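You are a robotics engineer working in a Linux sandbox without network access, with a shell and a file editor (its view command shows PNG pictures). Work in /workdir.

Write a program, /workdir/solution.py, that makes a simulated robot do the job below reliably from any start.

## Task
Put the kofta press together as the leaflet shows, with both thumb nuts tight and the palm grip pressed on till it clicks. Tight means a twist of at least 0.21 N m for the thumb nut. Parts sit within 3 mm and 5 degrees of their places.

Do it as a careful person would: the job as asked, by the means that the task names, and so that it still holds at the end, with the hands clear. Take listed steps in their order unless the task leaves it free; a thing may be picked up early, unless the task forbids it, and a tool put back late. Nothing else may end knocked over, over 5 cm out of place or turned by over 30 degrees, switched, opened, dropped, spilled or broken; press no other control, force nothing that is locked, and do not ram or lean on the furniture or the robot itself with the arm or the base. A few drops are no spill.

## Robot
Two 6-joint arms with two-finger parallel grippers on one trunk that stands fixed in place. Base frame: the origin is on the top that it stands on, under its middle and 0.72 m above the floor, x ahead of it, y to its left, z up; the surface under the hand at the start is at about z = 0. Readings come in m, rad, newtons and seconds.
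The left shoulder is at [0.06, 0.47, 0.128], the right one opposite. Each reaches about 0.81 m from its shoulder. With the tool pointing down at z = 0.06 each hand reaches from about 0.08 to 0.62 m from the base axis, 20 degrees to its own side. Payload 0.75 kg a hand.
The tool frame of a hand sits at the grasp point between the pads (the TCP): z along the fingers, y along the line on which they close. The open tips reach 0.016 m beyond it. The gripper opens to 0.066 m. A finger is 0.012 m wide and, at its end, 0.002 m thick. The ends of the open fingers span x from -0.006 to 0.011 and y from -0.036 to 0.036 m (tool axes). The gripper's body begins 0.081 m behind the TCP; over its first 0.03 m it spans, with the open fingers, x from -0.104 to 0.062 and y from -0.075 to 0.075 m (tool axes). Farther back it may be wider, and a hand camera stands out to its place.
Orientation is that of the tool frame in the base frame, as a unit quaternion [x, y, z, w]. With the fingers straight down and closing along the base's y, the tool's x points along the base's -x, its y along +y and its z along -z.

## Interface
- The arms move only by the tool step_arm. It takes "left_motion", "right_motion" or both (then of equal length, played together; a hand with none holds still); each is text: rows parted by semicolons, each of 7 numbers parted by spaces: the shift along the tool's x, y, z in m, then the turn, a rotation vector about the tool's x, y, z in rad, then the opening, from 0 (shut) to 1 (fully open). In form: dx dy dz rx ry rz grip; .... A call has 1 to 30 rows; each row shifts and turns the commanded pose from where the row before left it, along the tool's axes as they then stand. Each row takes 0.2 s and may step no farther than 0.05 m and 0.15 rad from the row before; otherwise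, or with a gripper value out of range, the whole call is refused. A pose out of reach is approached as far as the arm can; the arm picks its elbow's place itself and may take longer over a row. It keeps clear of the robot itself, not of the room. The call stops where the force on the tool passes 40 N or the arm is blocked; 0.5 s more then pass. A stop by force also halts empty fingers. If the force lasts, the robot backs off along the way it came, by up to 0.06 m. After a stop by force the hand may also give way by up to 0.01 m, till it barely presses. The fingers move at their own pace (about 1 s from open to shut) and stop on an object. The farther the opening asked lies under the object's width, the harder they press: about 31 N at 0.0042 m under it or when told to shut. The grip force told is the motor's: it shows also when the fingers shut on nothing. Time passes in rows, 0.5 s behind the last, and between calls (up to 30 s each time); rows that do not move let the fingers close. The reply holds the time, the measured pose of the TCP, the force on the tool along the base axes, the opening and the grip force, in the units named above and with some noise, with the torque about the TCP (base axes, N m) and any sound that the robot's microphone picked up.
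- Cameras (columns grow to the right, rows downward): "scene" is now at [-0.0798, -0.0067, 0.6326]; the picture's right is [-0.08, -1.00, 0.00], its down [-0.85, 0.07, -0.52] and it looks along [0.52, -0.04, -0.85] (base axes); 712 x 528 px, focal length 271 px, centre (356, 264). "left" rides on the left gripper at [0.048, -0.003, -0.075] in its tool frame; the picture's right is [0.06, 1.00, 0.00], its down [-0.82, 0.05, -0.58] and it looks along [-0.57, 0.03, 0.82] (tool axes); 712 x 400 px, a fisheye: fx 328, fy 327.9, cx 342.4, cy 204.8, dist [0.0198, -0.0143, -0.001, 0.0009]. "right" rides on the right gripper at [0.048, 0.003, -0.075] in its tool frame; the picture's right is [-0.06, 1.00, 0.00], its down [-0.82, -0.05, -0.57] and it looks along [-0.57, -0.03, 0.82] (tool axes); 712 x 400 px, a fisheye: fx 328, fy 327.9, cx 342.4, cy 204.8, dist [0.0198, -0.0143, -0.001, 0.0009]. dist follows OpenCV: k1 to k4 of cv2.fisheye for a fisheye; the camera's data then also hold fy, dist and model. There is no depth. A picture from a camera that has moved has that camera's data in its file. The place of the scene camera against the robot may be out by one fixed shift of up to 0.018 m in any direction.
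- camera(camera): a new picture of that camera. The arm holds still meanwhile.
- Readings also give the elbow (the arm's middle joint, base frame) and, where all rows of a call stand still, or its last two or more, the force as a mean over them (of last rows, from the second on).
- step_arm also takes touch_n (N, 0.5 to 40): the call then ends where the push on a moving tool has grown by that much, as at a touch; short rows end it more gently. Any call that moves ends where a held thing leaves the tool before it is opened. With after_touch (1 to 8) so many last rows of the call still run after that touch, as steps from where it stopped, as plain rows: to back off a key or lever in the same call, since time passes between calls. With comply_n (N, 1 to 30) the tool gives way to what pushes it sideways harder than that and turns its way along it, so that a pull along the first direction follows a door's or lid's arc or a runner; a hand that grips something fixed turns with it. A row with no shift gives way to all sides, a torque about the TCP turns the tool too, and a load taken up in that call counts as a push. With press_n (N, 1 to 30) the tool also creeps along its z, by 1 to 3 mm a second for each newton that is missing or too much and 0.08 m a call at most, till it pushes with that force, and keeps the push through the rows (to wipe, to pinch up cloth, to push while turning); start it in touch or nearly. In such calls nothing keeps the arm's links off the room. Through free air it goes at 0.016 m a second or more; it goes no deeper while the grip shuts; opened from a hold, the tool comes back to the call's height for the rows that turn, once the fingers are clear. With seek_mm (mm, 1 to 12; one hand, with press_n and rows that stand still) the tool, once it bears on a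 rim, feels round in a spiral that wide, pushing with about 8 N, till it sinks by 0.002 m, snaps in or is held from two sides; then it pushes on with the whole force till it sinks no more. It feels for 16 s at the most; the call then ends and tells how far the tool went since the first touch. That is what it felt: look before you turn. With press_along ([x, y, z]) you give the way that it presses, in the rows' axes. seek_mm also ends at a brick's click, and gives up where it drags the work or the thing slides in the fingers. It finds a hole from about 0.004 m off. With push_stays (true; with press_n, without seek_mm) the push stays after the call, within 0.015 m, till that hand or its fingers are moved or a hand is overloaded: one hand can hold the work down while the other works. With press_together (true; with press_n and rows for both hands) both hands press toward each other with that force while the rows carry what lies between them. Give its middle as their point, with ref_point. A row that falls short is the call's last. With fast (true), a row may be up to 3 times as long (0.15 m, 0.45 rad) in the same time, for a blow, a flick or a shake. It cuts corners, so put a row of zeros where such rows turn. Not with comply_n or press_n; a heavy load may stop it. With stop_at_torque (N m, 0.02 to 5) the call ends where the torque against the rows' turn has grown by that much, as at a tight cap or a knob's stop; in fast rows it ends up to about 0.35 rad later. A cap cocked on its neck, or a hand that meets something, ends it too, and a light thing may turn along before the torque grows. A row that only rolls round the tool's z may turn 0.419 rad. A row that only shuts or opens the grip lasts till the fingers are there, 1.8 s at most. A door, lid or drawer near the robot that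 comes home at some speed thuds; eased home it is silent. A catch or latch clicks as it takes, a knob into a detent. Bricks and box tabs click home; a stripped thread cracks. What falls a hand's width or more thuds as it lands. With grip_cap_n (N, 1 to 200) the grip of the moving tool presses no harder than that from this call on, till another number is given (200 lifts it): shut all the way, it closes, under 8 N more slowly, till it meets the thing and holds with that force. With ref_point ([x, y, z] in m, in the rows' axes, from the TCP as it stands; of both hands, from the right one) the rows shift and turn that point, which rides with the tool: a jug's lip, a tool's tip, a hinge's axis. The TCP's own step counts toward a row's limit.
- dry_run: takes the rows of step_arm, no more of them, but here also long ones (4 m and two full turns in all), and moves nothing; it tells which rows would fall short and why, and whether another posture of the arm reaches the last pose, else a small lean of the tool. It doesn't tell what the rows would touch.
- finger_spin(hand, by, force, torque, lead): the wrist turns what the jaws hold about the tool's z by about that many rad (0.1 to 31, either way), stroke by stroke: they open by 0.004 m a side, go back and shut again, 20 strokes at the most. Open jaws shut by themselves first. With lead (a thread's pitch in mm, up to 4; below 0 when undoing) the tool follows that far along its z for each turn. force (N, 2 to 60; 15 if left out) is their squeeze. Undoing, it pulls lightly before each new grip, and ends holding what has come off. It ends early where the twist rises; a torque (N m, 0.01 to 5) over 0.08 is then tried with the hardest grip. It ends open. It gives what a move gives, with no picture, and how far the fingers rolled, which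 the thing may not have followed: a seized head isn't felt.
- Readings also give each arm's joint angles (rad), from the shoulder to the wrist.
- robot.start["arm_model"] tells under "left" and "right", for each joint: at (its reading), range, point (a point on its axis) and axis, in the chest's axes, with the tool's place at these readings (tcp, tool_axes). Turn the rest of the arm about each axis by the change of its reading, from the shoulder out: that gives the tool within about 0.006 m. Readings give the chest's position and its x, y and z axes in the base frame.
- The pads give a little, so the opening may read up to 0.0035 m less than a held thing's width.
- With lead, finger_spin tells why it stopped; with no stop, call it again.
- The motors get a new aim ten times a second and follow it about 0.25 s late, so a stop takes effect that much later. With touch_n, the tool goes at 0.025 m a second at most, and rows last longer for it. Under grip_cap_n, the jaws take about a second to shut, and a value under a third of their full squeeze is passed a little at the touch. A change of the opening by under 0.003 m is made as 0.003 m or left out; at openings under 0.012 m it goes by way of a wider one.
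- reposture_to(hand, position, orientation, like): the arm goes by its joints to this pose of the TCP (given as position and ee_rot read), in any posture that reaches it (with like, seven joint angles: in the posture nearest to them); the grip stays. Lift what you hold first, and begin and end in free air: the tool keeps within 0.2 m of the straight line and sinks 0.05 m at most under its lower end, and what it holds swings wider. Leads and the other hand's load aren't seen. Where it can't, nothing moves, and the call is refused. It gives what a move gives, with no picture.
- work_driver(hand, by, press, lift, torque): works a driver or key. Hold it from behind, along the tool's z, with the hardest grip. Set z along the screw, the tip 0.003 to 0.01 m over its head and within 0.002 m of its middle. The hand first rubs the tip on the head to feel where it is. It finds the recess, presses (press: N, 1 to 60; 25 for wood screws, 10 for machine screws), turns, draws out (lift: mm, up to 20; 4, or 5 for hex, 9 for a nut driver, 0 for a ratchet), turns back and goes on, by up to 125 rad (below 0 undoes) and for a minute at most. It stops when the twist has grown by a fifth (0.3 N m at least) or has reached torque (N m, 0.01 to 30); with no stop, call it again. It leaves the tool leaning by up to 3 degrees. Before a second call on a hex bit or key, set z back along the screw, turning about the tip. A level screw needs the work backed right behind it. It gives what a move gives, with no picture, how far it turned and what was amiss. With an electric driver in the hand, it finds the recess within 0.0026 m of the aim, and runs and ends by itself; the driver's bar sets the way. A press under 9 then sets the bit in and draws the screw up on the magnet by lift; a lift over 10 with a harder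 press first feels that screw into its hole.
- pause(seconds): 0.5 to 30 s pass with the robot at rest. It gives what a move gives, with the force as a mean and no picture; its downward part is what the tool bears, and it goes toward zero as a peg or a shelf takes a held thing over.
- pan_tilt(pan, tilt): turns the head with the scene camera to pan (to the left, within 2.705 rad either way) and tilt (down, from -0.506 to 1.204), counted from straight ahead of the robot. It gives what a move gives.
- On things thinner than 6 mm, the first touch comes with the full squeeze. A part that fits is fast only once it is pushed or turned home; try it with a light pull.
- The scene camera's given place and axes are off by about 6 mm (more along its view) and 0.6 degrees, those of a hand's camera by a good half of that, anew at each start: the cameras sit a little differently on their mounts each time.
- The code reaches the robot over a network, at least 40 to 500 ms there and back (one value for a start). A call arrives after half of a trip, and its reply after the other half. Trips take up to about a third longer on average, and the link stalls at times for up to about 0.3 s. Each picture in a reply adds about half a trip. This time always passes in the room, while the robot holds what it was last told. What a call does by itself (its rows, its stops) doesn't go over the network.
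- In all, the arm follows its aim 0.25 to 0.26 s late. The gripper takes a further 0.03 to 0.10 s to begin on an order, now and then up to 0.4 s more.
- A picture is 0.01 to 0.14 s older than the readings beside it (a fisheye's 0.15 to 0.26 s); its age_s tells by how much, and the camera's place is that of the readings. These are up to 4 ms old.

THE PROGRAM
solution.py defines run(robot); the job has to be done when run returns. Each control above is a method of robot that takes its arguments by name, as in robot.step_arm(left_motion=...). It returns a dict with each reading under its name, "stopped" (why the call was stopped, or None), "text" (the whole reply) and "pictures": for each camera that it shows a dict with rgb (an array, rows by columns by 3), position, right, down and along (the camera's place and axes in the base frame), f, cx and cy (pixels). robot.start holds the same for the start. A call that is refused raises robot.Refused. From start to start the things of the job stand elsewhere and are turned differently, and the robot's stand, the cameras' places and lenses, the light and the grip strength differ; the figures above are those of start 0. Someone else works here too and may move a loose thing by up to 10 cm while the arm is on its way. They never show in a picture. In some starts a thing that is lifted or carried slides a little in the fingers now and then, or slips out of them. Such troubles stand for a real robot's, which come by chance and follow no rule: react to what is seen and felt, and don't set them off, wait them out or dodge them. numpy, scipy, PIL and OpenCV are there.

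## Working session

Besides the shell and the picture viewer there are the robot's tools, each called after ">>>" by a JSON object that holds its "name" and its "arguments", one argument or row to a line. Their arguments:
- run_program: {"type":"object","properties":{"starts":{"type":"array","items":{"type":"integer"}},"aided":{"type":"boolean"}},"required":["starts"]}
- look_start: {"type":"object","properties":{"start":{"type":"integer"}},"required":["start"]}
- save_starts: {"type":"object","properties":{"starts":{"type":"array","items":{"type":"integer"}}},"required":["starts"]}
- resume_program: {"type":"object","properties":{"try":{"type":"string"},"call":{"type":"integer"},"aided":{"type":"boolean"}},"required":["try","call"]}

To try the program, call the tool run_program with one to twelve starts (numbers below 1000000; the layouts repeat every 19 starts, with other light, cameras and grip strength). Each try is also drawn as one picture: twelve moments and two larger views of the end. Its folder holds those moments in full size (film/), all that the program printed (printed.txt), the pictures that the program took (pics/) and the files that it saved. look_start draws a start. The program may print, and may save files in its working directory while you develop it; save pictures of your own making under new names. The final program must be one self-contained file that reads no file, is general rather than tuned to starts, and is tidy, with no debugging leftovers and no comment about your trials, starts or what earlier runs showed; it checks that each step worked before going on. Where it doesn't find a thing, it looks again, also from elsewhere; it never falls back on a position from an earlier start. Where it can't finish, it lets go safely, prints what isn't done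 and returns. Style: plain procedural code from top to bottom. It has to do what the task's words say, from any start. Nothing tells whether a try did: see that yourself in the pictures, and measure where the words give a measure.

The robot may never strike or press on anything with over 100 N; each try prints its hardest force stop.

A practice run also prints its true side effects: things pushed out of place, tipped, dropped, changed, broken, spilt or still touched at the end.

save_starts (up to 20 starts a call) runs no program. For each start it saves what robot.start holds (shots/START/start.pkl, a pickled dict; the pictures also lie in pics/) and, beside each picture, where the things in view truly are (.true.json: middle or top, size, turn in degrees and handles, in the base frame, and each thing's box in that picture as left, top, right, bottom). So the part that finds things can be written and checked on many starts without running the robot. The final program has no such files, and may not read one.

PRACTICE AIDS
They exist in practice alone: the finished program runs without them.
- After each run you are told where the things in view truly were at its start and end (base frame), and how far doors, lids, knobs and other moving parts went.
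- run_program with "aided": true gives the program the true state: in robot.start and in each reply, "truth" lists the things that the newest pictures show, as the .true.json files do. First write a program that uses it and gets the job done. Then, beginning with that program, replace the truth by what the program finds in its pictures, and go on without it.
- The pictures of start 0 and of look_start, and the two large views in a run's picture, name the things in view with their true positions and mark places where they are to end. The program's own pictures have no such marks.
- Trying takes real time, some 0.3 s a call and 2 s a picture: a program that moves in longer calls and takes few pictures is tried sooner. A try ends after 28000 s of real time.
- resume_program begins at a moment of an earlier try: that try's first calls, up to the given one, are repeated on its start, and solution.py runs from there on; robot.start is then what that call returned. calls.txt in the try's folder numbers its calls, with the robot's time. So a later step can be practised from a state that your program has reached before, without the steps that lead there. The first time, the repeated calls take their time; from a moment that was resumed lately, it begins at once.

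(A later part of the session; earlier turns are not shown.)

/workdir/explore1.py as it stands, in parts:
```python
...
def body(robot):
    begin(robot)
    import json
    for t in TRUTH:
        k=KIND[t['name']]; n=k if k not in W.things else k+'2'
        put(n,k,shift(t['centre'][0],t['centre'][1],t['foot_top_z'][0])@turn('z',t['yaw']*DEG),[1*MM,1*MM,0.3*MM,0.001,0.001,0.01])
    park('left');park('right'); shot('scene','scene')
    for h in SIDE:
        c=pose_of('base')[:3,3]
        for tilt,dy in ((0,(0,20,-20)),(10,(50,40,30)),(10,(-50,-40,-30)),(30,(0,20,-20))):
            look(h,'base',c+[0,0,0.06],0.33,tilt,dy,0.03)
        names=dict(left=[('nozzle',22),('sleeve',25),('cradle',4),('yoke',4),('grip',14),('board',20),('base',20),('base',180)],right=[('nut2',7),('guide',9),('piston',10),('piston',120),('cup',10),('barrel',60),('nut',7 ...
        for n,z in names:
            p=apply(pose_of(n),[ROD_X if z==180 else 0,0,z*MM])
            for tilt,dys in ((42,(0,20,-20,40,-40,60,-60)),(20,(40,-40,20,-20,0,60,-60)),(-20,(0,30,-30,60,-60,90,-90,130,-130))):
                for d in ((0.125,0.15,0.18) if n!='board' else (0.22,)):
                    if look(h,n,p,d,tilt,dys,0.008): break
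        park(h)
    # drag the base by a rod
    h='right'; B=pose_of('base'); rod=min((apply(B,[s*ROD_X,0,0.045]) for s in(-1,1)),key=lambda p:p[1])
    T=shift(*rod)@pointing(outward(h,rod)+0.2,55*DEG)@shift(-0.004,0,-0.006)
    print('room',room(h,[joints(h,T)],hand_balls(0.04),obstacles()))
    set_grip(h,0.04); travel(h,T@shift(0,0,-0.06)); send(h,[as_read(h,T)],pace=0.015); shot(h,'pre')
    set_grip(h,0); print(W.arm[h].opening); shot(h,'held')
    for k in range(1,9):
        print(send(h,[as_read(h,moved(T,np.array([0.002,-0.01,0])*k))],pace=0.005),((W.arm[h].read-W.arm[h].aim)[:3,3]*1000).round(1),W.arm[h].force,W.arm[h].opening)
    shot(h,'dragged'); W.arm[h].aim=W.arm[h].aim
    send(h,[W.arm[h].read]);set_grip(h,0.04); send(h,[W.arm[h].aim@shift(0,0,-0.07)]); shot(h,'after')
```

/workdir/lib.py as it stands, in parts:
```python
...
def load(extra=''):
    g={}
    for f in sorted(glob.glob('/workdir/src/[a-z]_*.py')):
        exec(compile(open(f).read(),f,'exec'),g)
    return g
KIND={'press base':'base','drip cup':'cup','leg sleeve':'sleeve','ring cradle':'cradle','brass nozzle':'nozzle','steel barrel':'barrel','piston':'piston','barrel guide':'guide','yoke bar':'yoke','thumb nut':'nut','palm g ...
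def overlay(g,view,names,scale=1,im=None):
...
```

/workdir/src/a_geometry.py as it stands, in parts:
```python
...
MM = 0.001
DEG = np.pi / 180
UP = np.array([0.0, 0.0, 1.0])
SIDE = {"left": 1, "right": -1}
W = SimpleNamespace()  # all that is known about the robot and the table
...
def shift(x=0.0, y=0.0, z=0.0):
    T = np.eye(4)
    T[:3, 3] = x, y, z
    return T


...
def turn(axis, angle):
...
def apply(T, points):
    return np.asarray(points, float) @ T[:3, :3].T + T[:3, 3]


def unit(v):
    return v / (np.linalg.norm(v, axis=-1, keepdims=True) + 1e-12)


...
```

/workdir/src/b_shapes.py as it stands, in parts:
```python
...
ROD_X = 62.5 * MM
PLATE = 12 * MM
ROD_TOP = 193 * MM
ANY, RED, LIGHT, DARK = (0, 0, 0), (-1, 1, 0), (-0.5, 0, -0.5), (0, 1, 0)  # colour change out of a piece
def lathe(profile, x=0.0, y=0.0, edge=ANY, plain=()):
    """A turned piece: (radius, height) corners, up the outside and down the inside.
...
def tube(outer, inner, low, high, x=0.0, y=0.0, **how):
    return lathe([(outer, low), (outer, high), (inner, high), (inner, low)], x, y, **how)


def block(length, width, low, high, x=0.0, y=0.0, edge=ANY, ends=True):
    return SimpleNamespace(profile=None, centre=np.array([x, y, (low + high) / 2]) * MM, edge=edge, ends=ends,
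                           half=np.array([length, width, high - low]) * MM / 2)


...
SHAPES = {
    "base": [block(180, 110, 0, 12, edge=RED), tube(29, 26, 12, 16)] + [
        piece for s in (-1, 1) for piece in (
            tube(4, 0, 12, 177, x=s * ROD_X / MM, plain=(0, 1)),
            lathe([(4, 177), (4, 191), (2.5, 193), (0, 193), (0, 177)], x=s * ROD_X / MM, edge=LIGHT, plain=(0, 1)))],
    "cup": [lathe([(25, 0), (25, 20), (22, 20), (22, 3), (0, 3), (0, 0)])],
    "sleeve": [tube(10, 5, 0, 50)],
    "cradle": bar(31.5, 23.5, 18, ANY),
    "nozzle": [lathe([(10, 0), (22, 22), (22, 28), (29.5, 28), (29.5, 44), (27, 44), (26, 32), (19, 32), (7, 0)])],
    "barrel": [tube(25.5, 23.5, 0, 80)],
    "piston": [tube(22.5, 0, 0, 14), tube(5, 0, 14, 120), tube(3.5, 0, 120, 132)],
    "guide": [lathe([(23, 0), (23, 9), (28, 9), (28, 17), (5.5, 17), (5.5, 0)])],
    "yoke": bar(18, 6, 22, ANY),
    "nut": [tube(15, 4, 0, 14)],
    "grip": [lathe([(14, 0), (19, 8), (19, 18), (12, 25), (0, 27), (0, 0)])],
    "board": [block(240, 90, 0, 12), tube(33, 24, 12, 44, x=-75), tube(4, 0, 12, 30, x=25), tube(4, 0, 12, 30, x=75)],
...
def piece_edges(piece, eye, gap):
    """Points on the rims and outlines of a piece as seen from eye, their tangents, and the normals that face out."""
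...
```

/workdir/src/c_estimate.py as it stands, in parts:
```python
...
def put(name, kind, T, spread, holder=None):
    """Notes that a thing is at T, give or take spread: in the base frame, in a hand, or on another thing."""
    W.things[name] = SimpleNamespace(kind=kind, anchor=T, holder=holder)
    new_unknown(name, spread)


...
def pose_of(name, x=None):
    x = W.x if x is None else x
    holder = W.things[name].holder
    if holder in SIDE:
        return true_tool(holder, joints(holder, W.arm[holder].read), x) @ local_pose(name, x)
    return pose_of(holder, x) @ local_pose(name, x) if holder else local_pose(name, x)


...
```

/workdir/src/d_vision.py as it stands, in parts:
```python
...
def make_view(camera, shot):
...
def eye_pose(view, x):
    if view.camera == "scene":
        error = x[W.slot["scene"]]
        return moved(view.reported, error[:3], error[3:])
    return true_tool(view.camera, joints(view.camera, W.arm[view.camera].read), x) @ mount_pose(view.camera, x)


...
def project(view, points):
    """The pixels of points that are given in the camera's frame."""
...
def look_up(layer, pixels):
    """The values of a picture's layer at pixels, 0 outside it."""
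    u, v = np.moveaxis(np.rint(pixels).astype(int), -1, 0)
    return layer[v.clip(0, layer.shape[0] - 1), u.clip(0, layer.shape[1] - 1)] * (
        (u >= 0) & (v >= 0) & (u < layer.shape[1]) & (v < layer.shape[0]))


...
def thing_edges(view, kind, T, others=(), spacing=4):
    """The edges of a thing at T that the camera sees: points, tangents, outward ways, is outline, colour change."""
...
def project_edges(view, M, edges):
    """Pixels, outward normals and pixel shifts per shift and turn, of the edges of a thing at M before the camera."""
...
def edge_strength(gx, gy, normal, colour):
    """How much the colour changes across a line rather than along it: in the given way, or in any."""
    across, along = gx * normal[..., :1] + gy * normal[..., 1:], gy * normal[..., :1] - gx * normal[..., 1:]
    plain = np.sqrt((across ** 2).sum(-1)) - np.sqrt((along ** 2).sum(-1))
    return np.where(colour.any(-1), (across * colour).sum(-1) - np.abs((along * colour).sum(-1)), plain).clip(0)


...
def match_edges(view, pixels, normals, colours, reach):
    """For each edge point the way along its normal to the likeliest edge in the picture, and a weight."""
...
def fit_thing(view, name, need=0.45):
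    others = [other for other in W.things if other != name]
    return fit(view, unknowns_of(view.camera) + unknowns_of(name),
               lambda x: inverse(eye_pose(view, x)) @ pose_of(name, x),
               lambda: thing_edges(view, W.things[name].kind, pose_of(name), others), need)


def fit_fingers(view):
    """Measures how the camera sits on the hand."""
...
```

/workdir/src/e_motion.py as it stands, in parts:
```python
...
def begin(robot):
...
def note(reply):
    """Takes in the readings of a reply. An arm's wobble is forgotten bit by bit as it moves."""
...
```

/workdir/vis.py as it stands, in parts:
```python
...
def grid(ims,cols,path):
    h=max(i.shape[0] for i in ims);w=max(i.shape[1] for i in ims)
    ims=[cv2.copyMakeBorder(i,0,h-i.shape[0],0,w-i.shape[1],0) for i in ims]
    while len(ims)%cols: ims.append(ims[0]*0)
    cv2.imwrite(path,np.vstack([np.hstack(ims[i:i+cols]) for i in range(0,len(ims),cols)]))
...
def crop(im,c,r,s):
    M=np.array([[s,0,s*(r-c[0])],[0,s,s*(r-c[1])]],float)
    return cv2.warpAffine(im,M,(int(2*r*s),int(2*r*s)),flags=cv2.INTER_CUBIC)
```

View /workdir/v/a.png

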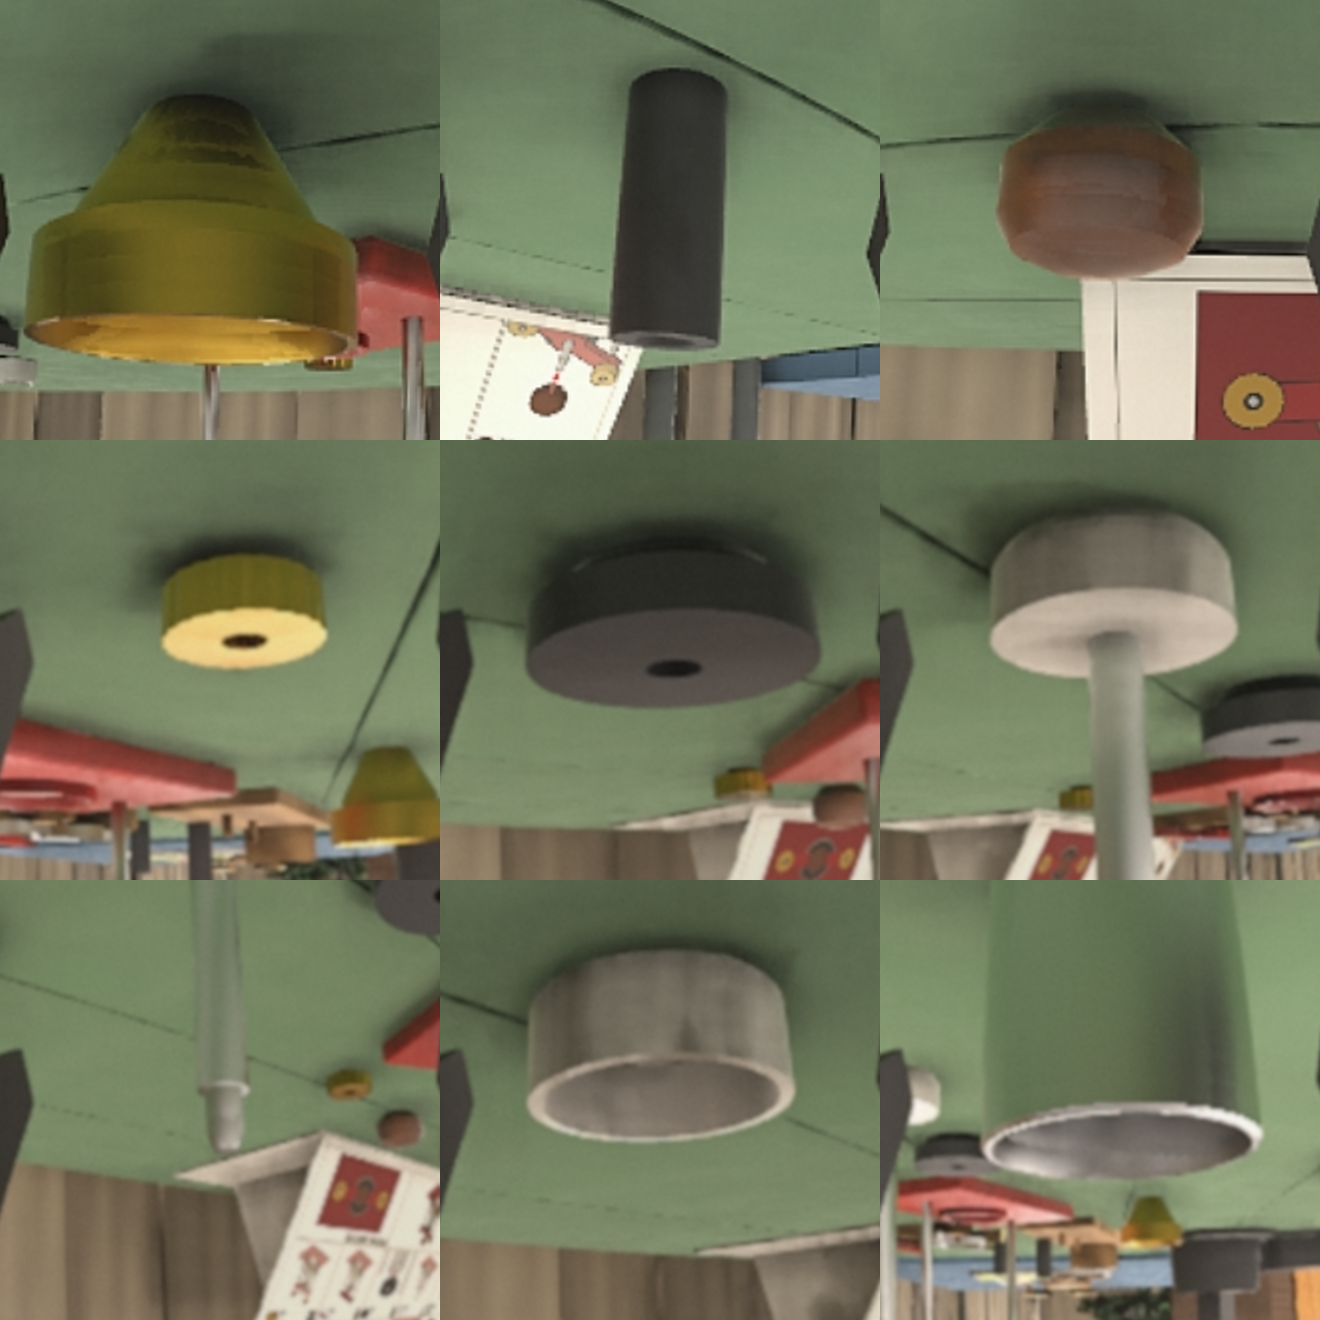

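```bash
cd /workdir; cat > meas.py <<'EOF'
import lib,vis,pickle,numpy as np,time,cv2,json,copy
from types import SimpleNamespace as NS
g=lib.load(); globals().update(g)
def replay(path='runs/007_start0/log.pkl',last=51,passes=2):
    L=pickle.load(open(path,'rb'))[:last]
    begin(NS(start=L[0]['r']))
    for t in json.load(open('shots/0/pics/000_scene.true.json'))['things']:
        k=lib.KIND[t['name']]; n=k if k not in W.things else k+'2'
        if k not in SHAPES: continue
        put(n,k,shift(t['centre'][0],t['centre'][1],t['foot_top_z'][0])@turn('z',t['yaw']*DEG),[1*MM,1*MM,0.05*MM,0.0003,0.0003,0.01])
    for p in range(passes):
        out=[]
        for i,e in enumerate(L):
            if e['h']=='scene': continue
            note(e['r']); v=make_view(e['h'],e['pic'])
            if i in(1,2,28,29): fit_fingers(v)
            sh={n:fit_thing(v,n,0.5) for n in dict.fromkeys(['base',e['tag']]+list(W.things))}
            E=eye_pose(v,W.x)
            out.append(dict(i=i,tag=e['tag'],v=v,E=E,M={n:np.linalg.inv(E)@pose_of(n) for n in W.things},share=sh,x=W.x.copy(),read=W.arm[e['h']].read))
    return out
def use(o):
    W.x=o['x']; W.arm[o['v'].camera].read=o['read']
def heat(O,names,rmax,z0,z1,x=0,dmax=0.2):
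    rs=np.arange(1,rmax,0.2)*MM; zs=np.arange(z0,z1,0.2)*MM
    a=np.linspace(0,2*np.pi,72,endpoint=False); rad=np.stack([np.cos(a),np.sin(a),0*a],1)
    H=np.zeros((len(zs),len(rs)))
    for o in O:
      for n in names:
        M=o['M'][n]; v=o['v']
        c=apply(M,[x,0,zs.mean()])
        if np.linalg.norm(c)>dmax or not look_up(v.free,project(v,c)): continue
        P=rs[None,:,None,None]*rad[None,None]+zs[:,None,None,None]*UP+[x,0,0]
        px=project(v,apply(M,P)); t=np.roll(px,-1,2)-np.roll(px,1,2); nr=unit(t[...,::-1]*[1,-1])
        sp=px.reshape(len(zs),-1,2).astype(np.float32)
        gx,gy=(cv2.remap(l,sp,None,cv2.INTER_LINEAR).reshape(*px.shape[:3],3) for l in v.slopes)
        s=edge_strength(gx,gy,nr,np.zeros(3)); H+=(np.sqrt(s)*look_up(v.free,px)).mean(2)**2
    im=cv2.applyColorMap((255*(H/H.max())**0.7).astype(np.uint8)[::-1],cv2.COLORMAP_INFERNO)
    im=cv2.resize(im,None,fx=2,fy=2)
    for z in range(int(np.ceil(z0/5)*5),int(z1),5):
        y=int((z1-z)*10)-1; cv2.line(im,(0,y),(6,y),(0,255,0)); cv2.putText(im,str(z),(8,y+4),0,0.35,(0,255,0))
        for r in range(5,int(rmax),5): cv2.circle(im,((r-1)*10+1,y),1,(0,255,0))
    for pc in SHAPES[W.things[names[0]].kind]:
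        if pc.profile is not None and abs(pc.centre[0]-x)<1e-6:
            cv2.polylines(im,[np.rint(np.c_[(pc.profile[:,0]/MM-1)*10+1,(z1-pc.profile[:,1]/MM)*10-1]).astype(np.int32)],True,(255,200,0),1)
    cv2.putText(im,names[0],(40,12),0,0.5,(255,255,255))
    return im
EOF
python - <<'EOF'
s=open('/workdir/src/b_shapes.py').read()
s=s.replace("PLATE = 12 * MM","PLATE = 14 * MM").replace("block(180, 110, 0, 12, edge=RED), tube(29, 26, 12, 16)","block(180, 110, 0, 14, edge=RED), tube(29, 26, 14, 18)").replace("tube(4, 0, 12, 177","tube(4, 0, 14, 177")
s=s.replace('[lathe([(10, 0), (22, 22), (22, 28), (29.5, 28), (29.5, 44), (27, 44), (26, 32), (19, 32), (7, 0)])]','[lathe([(10, 0), (23.5, 26), (29.5, 26), (29.5, 44), (28.7, 44), (26, 37), (26, 30), (20, 30), (7, 0)])]')
s=s.replace('[lathe([(14, 0), (19, 8), (19, 18), (12, 25), (0, 27), (0, 0)])]','[lathe([(10, 0), (18, 9), (19, 19), (15, 27), (0, 27), (0, 0)])]')
s=s.replace('"nut": [tube(15, 4, 0, 14)]','"nut": [tube(15, 4, 4, 14)]')
s=s.replace('[lathe([(25, 0), (25, 20), (22, 20), (22, 3), (0, 3), (0, 0)])]','[lathe([(23, 0), (25, 2), (25, 20), (22.5, 20), (22.5, 3), (0, 3), (0, 0)])]')
s=s.replace('[tube(22.5, 0, 0, 14), tube(5','[lathe([(20, 0), (22.5, 3), (22.5, 15), (0, 15), (0, 0)]), tube(5')
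open('/workdir/src/b_shapes.py','w').write(s)
EOF
cat > t3.py <<'EOF'
from meas import *
O=replay()
for h in SIDE: print(h,W.x[W.slot[h]].round(4),(W.x[W.slot[h+' mount']]*1000).round(2))
for n in W.things: print(n,(W.x[W.slot[n]]*1000).round(1),np.round(np.median([o['share'][n] for o in O if o['share'][n] is not None]),2))
vis.grid([heat(O,['nozzle'],33,-3,48),heat(O,['grip'],33,-3,33),heat(O,['nut','nut2'],33,-3,20),heat(O,['guide'],33,-3,22),heat(O,['cup'],33,-3,24),heat(O,['piston'],33,-3,22),heat(O,['cradle'],35,-5,14),heat(O,['base'],33,8,26)],4,'v/a.png')
EOF
time python t3.py
```

```text
left [-0.0107  0.0008  0.0071  0.0355 -0.0001  0.0293  0.0037  0.0027  0.0015
 -0.0008 -0.0006  0.0037 -0.0026] [ 1.35 -0.01  3.44 -0.44 -2.72 -2.42]
right [-1.890e-02  1.300e-03 -0.000e+00  5.640e-02  3.100e-02 -1.105e-01
  5.000e-03 -3.100e-03 -1.000e-04 -2.400e-03 -2.300e-03 -2.500e-03
 -3.800e-03] [-1.31 -1.66 -2.73  3.09  2.2   5.11]
base [-0.3 -0.2  0.6 -0.   0.1  5.5] 0.68
cup [ 0.3 -1.3 -0.  -0.  -0.1 -0. ] 0.87
sleeve [ 0.3  1.   0.2 -0.1  0.  -0. ] 0.88
sleeve2 [ 0.2  0.9  0.   0.   0.  -0. ] 0.87
cradle [ 0.3  0.9 -0.1  0.1 -0.3  1.4] 0.62
nozzle [ 0.6  0.2  0.  -0.   0.1 -0. ] 0.57
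barrel [-0.1 -1.  -0.   0.1  0.  -0. ] 0.67
piston [ 0.5 -0.8  0.2 -0.  -0.1 -0. ] 0.62
guide [ 0.2 -0.4 -0.2 -0.   0.  -0. ] 0.59
yoke [ 0.6  1.1 -0.1  0.1 -0.  -2.3] 0.7
nut [-0.1 -0.4 -0.1  0.1 -0.   0. ] 0.82
nut2 [-0.6 -0.7 -0.2  0.1  0.  -0. ] 0.85
grip [-1.4 -0.5 -0.1  0.  -0.  -0. ] 0.49
rest [-0.6  0.  -0.   0.   0.2 -0.3] 0.54
board [-0.2  1.3 -0.2  0.   0.2  0.8] 0.58
real	2m2.174s
user	2m47.038s
sys	0m5.632s
```

View /workdir/v/a.png

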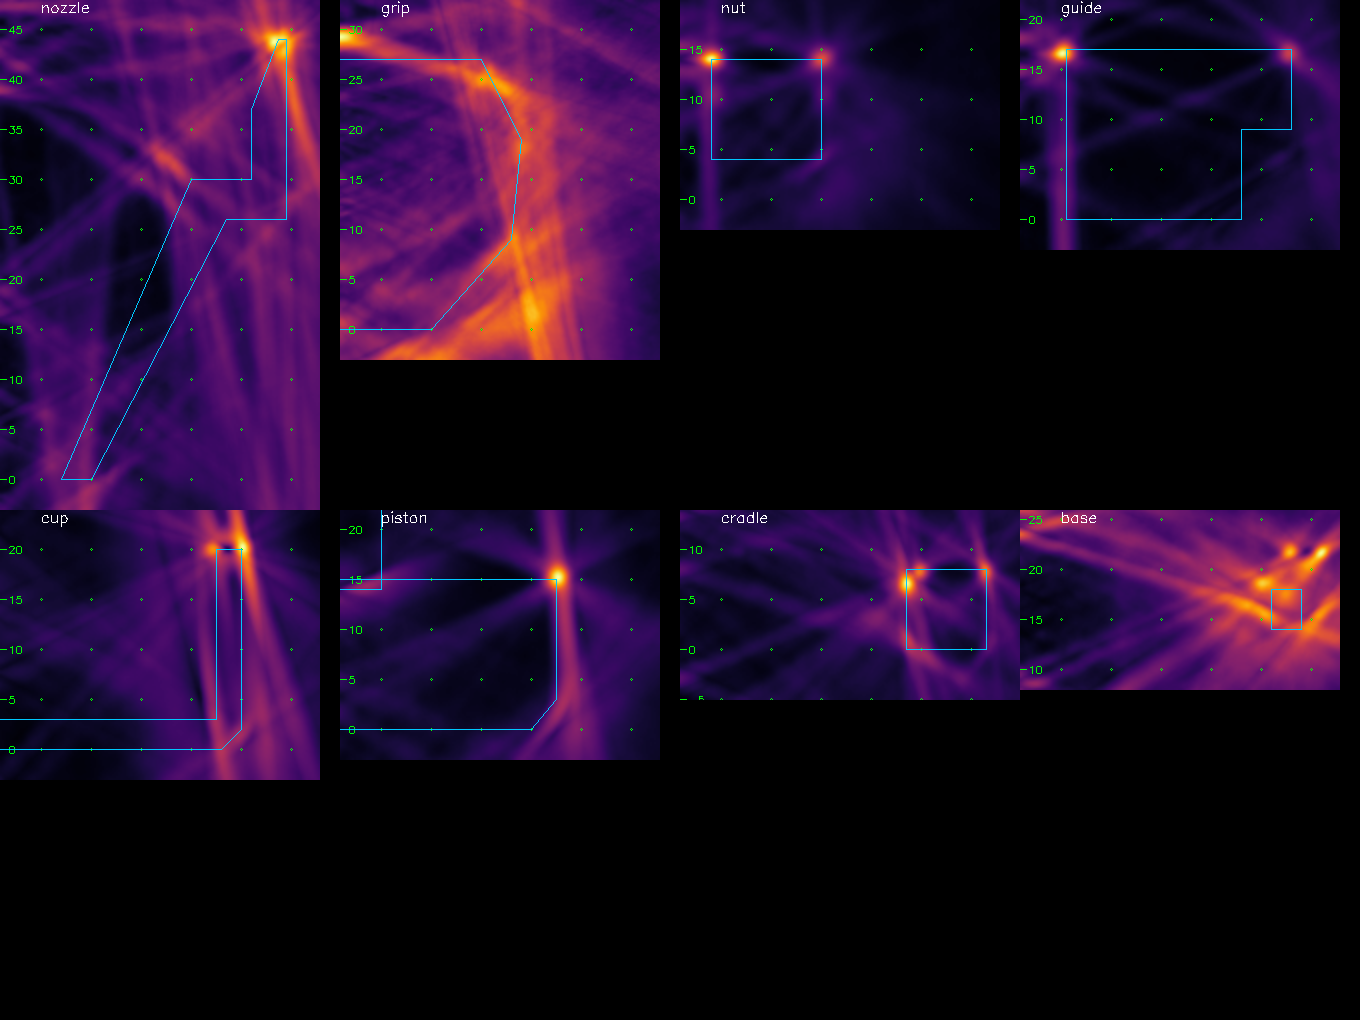

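```bash
cd /workdir; python - <<'EOF'
import pickle,cv2,vis,numpy as np
L=pickle.load(open('runs/007_start0/log.pkl','rb'))
f=lambda i:cv2.flip(L[i]['pic']['rgb'][:,:,::-1],-1)
ims=[f(23)[100:400,110:610],f(11)[100:400,110:610],f(14)[100:400,110:610],f(21)[100:400,110:610],f(20)[100:400,110:610]]
ims.append(np.hstack([vis.crop(f(i),(369,235),31,4)[:300] for i in (25,26)]))
ims+= [np.hstack([vis.crop(f(i),(369,235),31,4)[:300] for i in (27,40)]),np.hstack([vis.crop(f(i),(369,235),31,4)[:300] for i in (41,42)]),cv2.resize(f(52),None,fx=.7,fy=.7)]
vis.grid(ims,3,'v/a.png')
EOF
```

```text
(no output)
```

View /workdir/v/a.png

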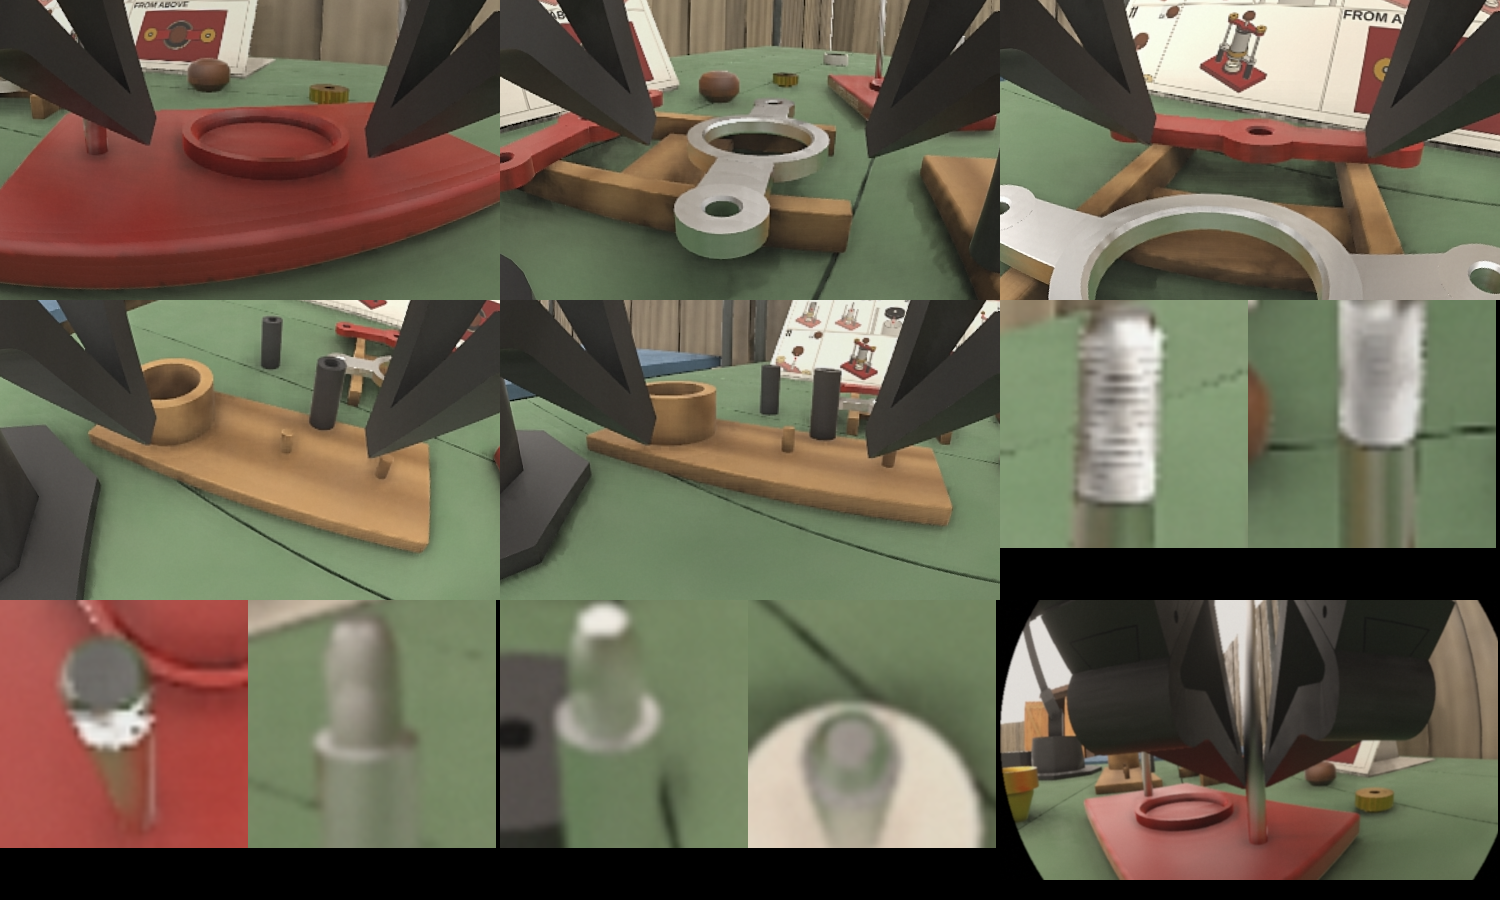

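```bash
cd /workdir; cat > t4.py <<'EOF'
from meas import *
import sys
def barp(p,bore):
    reach=np.sqrt(p['ring']**2-p['w']**2/4)
    return [lathe([(p['ring'],0),(p['ring'],8),(p['bore']+p['c'],8),(p['bore'],8-p['c']),(p['bore'],0)])]+[pc for s in(-1,1) for pc in (lathe([(p['eye'],0),(p['eye'],8),(p['hole']+p['hc'],8),(p['hole'],8-p['hc']),(p['hole'],0)],x=s*p['x']),block(54-reach,p['w'],0,8,x=s*(54+reach)/2,ends=False))]
DEF={
'base':(dict(L=180,Wd=110,h=16,z0=0,ro=31,rt=22,ri1=28,ri=25.6,zi=18.6,x=62.5,r=4,t0=172,top=193,tr=4.1),lambda p:[block(p['L'],p['Wd'],p['z0'],p['h'],edge=RED),lathe([(p['ro'],16),(p['ro'],p['rt']),(p['ri1'],p['rt']),(p['ri'],p['zi']),(p['ri'],16)],plain=(0,4))]+[pc for s in(-1,1) for pc in (tube(p['r'],0,16,p['t0'],x=s*p['x'],plain=(0,1)),tube(p['tr'],0,p['t0'],p['top'],x=s*p['x']))]),
'cup':(dict(r0=23,z1=2,r=25,h=20,ri=22),lambda p:[lathe([(p['r0'],0),(p['r'],p['z1']),(p['r'],p['h']),(p['ri'],p['h']),(p['ri'],3),(0,3),(0,0)],plain=(4,))]),
'sleeve':(dict(r=10,h=50,ri=5.5),lambda p:[tube(p['r'],p['ri'],0,p['h'])]),
'cradle':(dict(ring=31.5,w=20,bore=23.5,c=1.4,eye=12.5,hole=4.8,hc=0.9,x=62.5),lambda p:barp(p,0)),
'yoke':(dict(ring=18,w=22,bore=5.5,c=0.9,eye=12.5,hole=4.8,hc=0.9,x=62.5),lambda p:barp(p,0)),
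'nozzle':(dict(r0=10,r1=23.5,z1=26,r=29.5,z2=28,h=44,ri=28.7,rb=26,zb=40,rf=18,zf=32),lambda p:[lathe([(p['r0'],0),(p['r1'],p['z1']),(p['r1'],p['z2']),(p['r'],p['z2']),(p['r'],p['h']),(p['ri'],p['h']),(p['rb'],p['zb']),(p['rb'],p['zf']),(p['rf'],p['zf']),(6,0)],plain=(1,2,7,9))]),
'barrel':(dict(r=25.5,h=80,ri=23.8),lambda p:[tube(p['r'],p['ri'],0,p['h'])]),
'piston':(dict(r0=20,z1=3,r=22.5,h=15,rr=5,hs=120,rt=3.5,zt=129,r2=2.2,top=132),lambda p:[lathe([(p['r0'],0),(p['r'],p['z1']),(p['r'],p['h']),(0,p['h']),(0,0)]),tube(p['rr'],0,p['h'],p['hs']),lathe([(p['rt'],p['hs']),(p['rt'],p['zt']),(p['r2'],p['top']),(0,p['top']),(0,p['hs'])],plain=(0,1))]),
'guide':(dict(r0=21,z0=2,r1=23,z1=7,r=28,h=17,ri=5),lambda p:[lathe([(p['r0'],0),(p['r1'],p['z0']),(p['r1'],p['z1']),(p['r'],p['z1']),(p['r'],p['h']),(p['ri'],p['h']),(p['ri'],0)],plain=(1,2))]),
'nut':(dict(r=15,z=3.5,h=14,ri=4),lambda p:[tube(p['r'],p['ri'],p['z'],p['h'])]),
'grip':(dict(r0=9,r1=17.5,z1=9,r2=19,z2=19,r3=15,h=26.5),lambda p:[lathe([(p['r0'],0),(p['r1'],p['z1']),(p['r2'],p['z2']),(p['r3'],p['h']),(0,p['h']),(0,0)])]),
'rest':(dict(w=10,L=156,h=16,x=43,bw=40,bh=6,by=0),lambda p:[block(p['w'],p['L'],0,p['h'],x=s*p['x']) for s in(-1,1)]+[block(76,p['bw'],0,p['bh'],y=p['by'],ends=False)]),
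'board':(dict(L=240,Wd=90,h=12,ro=33,ri=24,ch=44,cx=-75),lambda p:[block(p['L'],p['Wd'],0,p['h']),tube(p['ro'],p['ri'],12,p['ch'],x=p['cx'])]),
}
for k,(p,f) in DEF.items(): SHAPES[k]=f(p)
def optimise(O,k):
    p,f=DEF[k]; keys=list(p); p0=dict(p)
    for reach in (4,2.5,1.5,1.2):
        H=np.eye(len(keys))/2.0**2; b=np.array([(p0[q]-p[q]) for q in keys])/2.0**2
        for o in O:
          use(o); v=o['v']
          for n in W.things:
            if W.things[n].kind!=k or o['share'][n] is None: continue
            M=o['M'][n]
            if np.linalg.norm(M[:3,3])>(0.5 if k in('base','board') else 0.27): continue
            e=thing_edges(v,k,o['E']@M,[m for m in W.things if m!=n])
            if len(e[0])<10: continue
            px,nr,sl=project_edges(v,M,e); off,w=match_edges(v,px,nr,e[4],reach); w=w/(1+(off/(0.7*reach))**2)**2*0.2
            eye=np.linalg.inv(M)[:3,3]; J=np.zeros((len(px),len(keys)))
            import scipy.spatial as sp
            def allp(pp):
                return [piece_edges(pc,eye,4*np.linalg.norm(eye-pc0.centre)/v.focal[0]) for pc,pc0 in zip(f(pp),SHAPES[k])]
            A=np.vstack([a[0] for a in allp(p)]); idx=sp.cKDTree(A).query(e[0])[1]
            for j,q in enumerate(keys):
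                B=np.vstack([a[0] for a in allp({**p,q:p[q]+1e-4})])
                if len(B)==len(A): J[:,j]=((project(v,apply(M,B[idx]))-project(v,apply(M,A[idx])))*nr).sum(1)/1e-4
            H+=J.T@(J*w[:,None]); b+=J.T@(w*off)
        d=np.linalg.solve(H,b)
        for q,dd in zip(keys,d): p[q]+=dd
        SHAPES[k]=f(p)
    s=np.sqrt(np.diag(np.linalg.inv(H)))
    return ' '.join(f'{q}={p[q]:.2f}'+('?' if ss>0.25 else '') for q,ss in zip(keys,s))
for it in range(2):
    O=replay(passes=1)
    out={k:optimise(O,k) for k in DEF}
for k in out: print(k,out[k])
for n in W.things: print(n,(W.x[W.slot[n]]*1000).round(1)[:3],end='; ')
ims=[]
for i,n,r in ((5,'nozzle',100),(7,'nozzle',100),(17,'grip',70),(18,'grip',70),(34,'guide',90),(31,'nut2',70),(23,'base',130),(25,'base',50),(11,'cradle',130),(15,'yoke',130),(40,'piston',50),(21,'board',200)):
    o=[o for o in O if o['i']==i][0]; use(o); s=165/r
    im=lib.overlay(g,o['v'],[n],s); ims.append(cv2.flip(cv2.getRectSubPix(im,(330,330),(342*s,165*s)),-1))
vis.grid(ims,4,'v/a.png')
EOF
time python t4.py
```

```text
base L=179.17 Wd=109.10 h=15.24 z0=3.46 ro=31.03 rt=22.01 ri1=27.93 ri=26.63? zi=18.26 x=62.39 r=3.94 t0=175.48? top=193.08? tr=3.75
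cup r0=22.96 z1=1.64 r=25.00 h=20.03 ri=22.16
sleeve r=9.88 h=50.10 ri=5.68
cradle ring=31.54 w=20.53 bore=23.71 c=1.24 eye=13.02 hole=4.61 hc=1.13 x=62.02
yoke ring=18.06 w=20.88 bore=5.46 c=1.22 eye=13.00 hole=5.66 hc=-0.05 x=61.94
nozzle r0=11.09 r1=24.23? z1=25.62? r=29.63 z2=28.15 h=44.19 ri=28.07 rb=25.75 zb=38.74? rf=18.49 zf=32.02?
barrel r=25.46 h=80.07 ri=23.72
piston r0=21.26 z1=2.33 r=22.76 h=15.45 rr=5.02 hs=119.78? rt=3.53 zt=128.82? r2=2.21 top=132.10
guide r0=20.74? z0=1.93? r1=23.06? z1=6.91 r=27.97 h=16.90 ri=5.27
nut r=15.18 z=3.97 h=13.97 ri=4.03
grip r0=9.70? r1=17.54? z1=8.68? r2=19.02 z2=18.37? r3=15.71 h=25.37
rest w=9.56 L=155.58 h=15.78 x=43.02 bw=39.59 bh=5.72 by=0.17
board L=239.01 Wd=89.56 h=11.50 ro=33.00 ri=24.36 ch=44.25 cx=-70.82
base [-0.5 -0.2 -0. ]; cup [ 0.5 -1.3 -0. ]; sleeve [0.1 0.6 0.1]; sleeve2 [0.2 0.6 0.1]; cradle [ 0.3  0.7 -0. ]; nozzle [-0.1  0.2 -0. ]; barrel [-0.2 -0.5 -0. ]; piston [ 0.5 -0.7  0.2]; guide [ 0.4 -0.3 -0.1]; yoke [ 0.5  0.9 -0. ]; nut [-0.1 -0.4  0.1]; nut2 [-0.5 -0.3  0. ]; grip [-1.7  0.1 -0.2]; rest [0.4 0.3 0. ]; board [-0.   0.6 -0. ]; 
real	2m1.238s
user	2m59.346s
sys	0m1.853s
```

View /workdir/v/a.png

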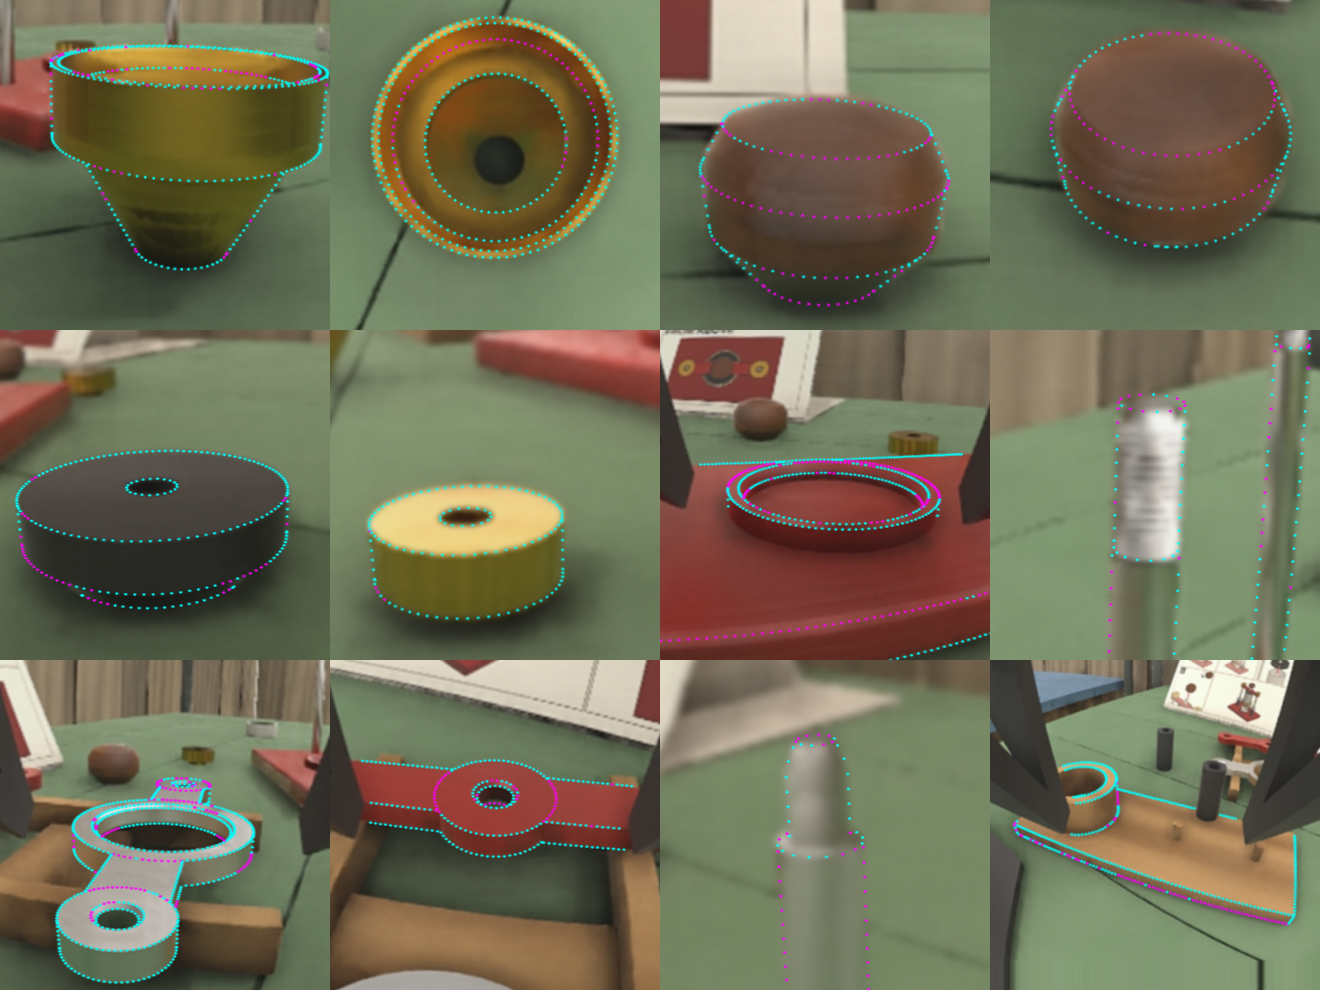

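```bash
cd /workdir; python - <<'EOF'
import json,numpy as np,cv2,pickle,vis
ims=[]
for s in range(19):
    T=json.load(open(f'shots/{s}/pics/000_scene.true.json'))['things']
    b=[t for t in T if t['name']=='press base'][0]; c=np.array(b['centre'][:2]); a=np.radians(b['yaw']); u=np.array([np.cos(a),np.sin(a)])*0.062
    d=lambda p,s:np.linalg.norm(p-[0.06,0.47*s])
    nuts=[np.array(t['centre'][:2]) for t in T if t['name']=='thumb nut']
    print(s,c,b['yaw'],'L %.3f %.3f'%(d(c+u,1),d(c-u,1)),'R %.3f %.3f'%(d(c+u,-1),d(c-u,-1)),'nuts',[('L%.2f R%.2f'%(d(n,1),d(n,-1))) for n in nuts],len(T))
    im=np.full((270,360,3),255,np.uint8); f=lambda p:np.rint(np.stack([180-p[...,1]*280,250-p[...,0]*280],-1)).astype(np.int32)
    for sg in(1,-1):
        cv2.circle(im,tuple(f(np.array([0.06,0.47*sg]))),int(0.52*280),(200,200,200)); cv2.circle(im,tuple(f(np.array([0.06,0.47*sg]))),30,(120,120,120))
    cv2.circle(im,tuple(f(np.array([0.01,0]))),12,(0,0,0))
    for t in T:
        p=np.array(t['centre'][:2]);a=np.radians(t['yaw']);R=np.array([[np.cos(a),-np.sin(a)],[np.sin(a),np.cos(a)]])
        n=t['name']; sz=np.array(t['size'][:2])
        if n=='wooden rest': sz=sz
        lab={'drip cup':'c','leg sleeve':'s','brass nozzle':'z','steel barrel':'b','piston':'p','barrel guide':'g','thumb nut':'n','palm grip':'k'}.get(n)
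        if lab: cv2.circle(im,tuple(f(p)),int(sz[0]*140),(200,0,0)); cv2.putText(im,lab,tuple(f(p)+[-3,3]),0,0.35,(0,100,0))
        else: cv2.polylines(im,[f(p+(np.array([[1,1],[1,-1],[-1,-1],[-1,1]])*sz/2)@R.T)],True,(0,0,255) if n=='press base' else (0,120,200))
    cv2.putText(im,str(s),(5,15),0,0.5,(0,0,0)); ims.append(im)
vis.grid(ims,4,'v/a.png')
EOF
```

```text
0 [0.343 0.095] 116.0 L 0.409 0.531 R 0.671 0.596 nuts ['L0.58 R0.68', 'L0.56 R0.45'] 16
1 [ 0.412 -0.152] -174.0 L 0.692 0.742 R 0.426 0.526 nuts ['L0.65 R0.35', 'L0.51 R0.55'] 16
2 [ 0.286 -0.105] 93.0 L 0.559 0.677 R 0.482 0.380 nuts ['L0.44 R0.60', 'L0.80 R0.33'] 16
3 [ 0.291 -0.099] 70.0 L 0.570 0.661 R 0.498 0.377 nuts ['L0.99 R0.41', 'L0.83 R0.30'] 16
4 [0.393 0.051] -22.0 L 0.590 0.482 R 0.633 0.610 nuts ['L0.55 R0.42', 'L0.89 R0.52'] 16
5 [0.415 0.064] -90.0 L 0.587 0.494 R 0.591 0.694 nuts ['L0.47 R0.55', 'L0.77 R0.45'] 15
6 [0.545 0.024] 173.0 L 0.610 0.710 R 0.656 0.732 nuts ['L0.85 R0.50', 'L0.74 R0.49'] 16
7 [ 0.226 -0.053] -27.0 L 0.594 0.507 R 0.447 0.459 nuts ['L0.76 R0.48', 'L0.76 R0.70'] 16
8 [0.322 0.005] 141.0 L 0.477 0.592 R 0.557 0.535 nuts ['L0.84 R0.32', 'L0.65 R0.40'] 16
9 [ 0.332 -0.094] 175.0 L 0.597 0.660 R 0.436 0.499 nuts ['L0.77 R0.64', 'L0.88 R0.39'] 16
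10 [ 0.361 -0.095] 52.0 L 0.618 0.668 R 0.543 0.419 nuts ['L0.86 R0.53', 'L0.84 R0.20'] 16
11 [ 0.265 -0.013] 64.0 L 0.486 0.567 R 0.563 0.439 nuts ['L0.77 R0.45', 'L0.68 R0.52'] 16
12 [0.298 0.121] 102.0 L 0.366 0.480 R 0.689 0.587 nuts ['L0.61 R0.72', 'L0.63 R0.61'] 16
13 [ 0.347 -0.136] 132.0 L 0.611 0.730 R 0.452 0.437 nuts ['L0.82 R0.50', 'L0.69 R0.63'] 16
14 [0.373 0.043] 105.0 L 0.472 0.588 R 0.645 0.560 nuts ['L0.81 R0.25', 'L0.47 R0.49'] 16
15 [0.298 0.022] 74.0 L 0.465 0.554 R 0.608 0.486 nuts ['L0.70 R0.25', 'L0.68 R0.46'] 16
16 [ 0.149 -0.126] -167.0 L 0.611 0.601 R 0.331 0.388 nuts ['L0.79 R0.23', 'L0.85 R0.34'] 16
17 [0.322 0.093] -2.0 L 0.499 0.425 R 0.648 0.600 nuts ['L0.86 R0.34', 'L0.59 R0.55'] 16
18 [ 0.578 -0.051] 2.0 L 0.778 0.694 R 0.717 0.618 nuts ['L0.85 R0.18', 'L0.86 R0.42'] 16
```

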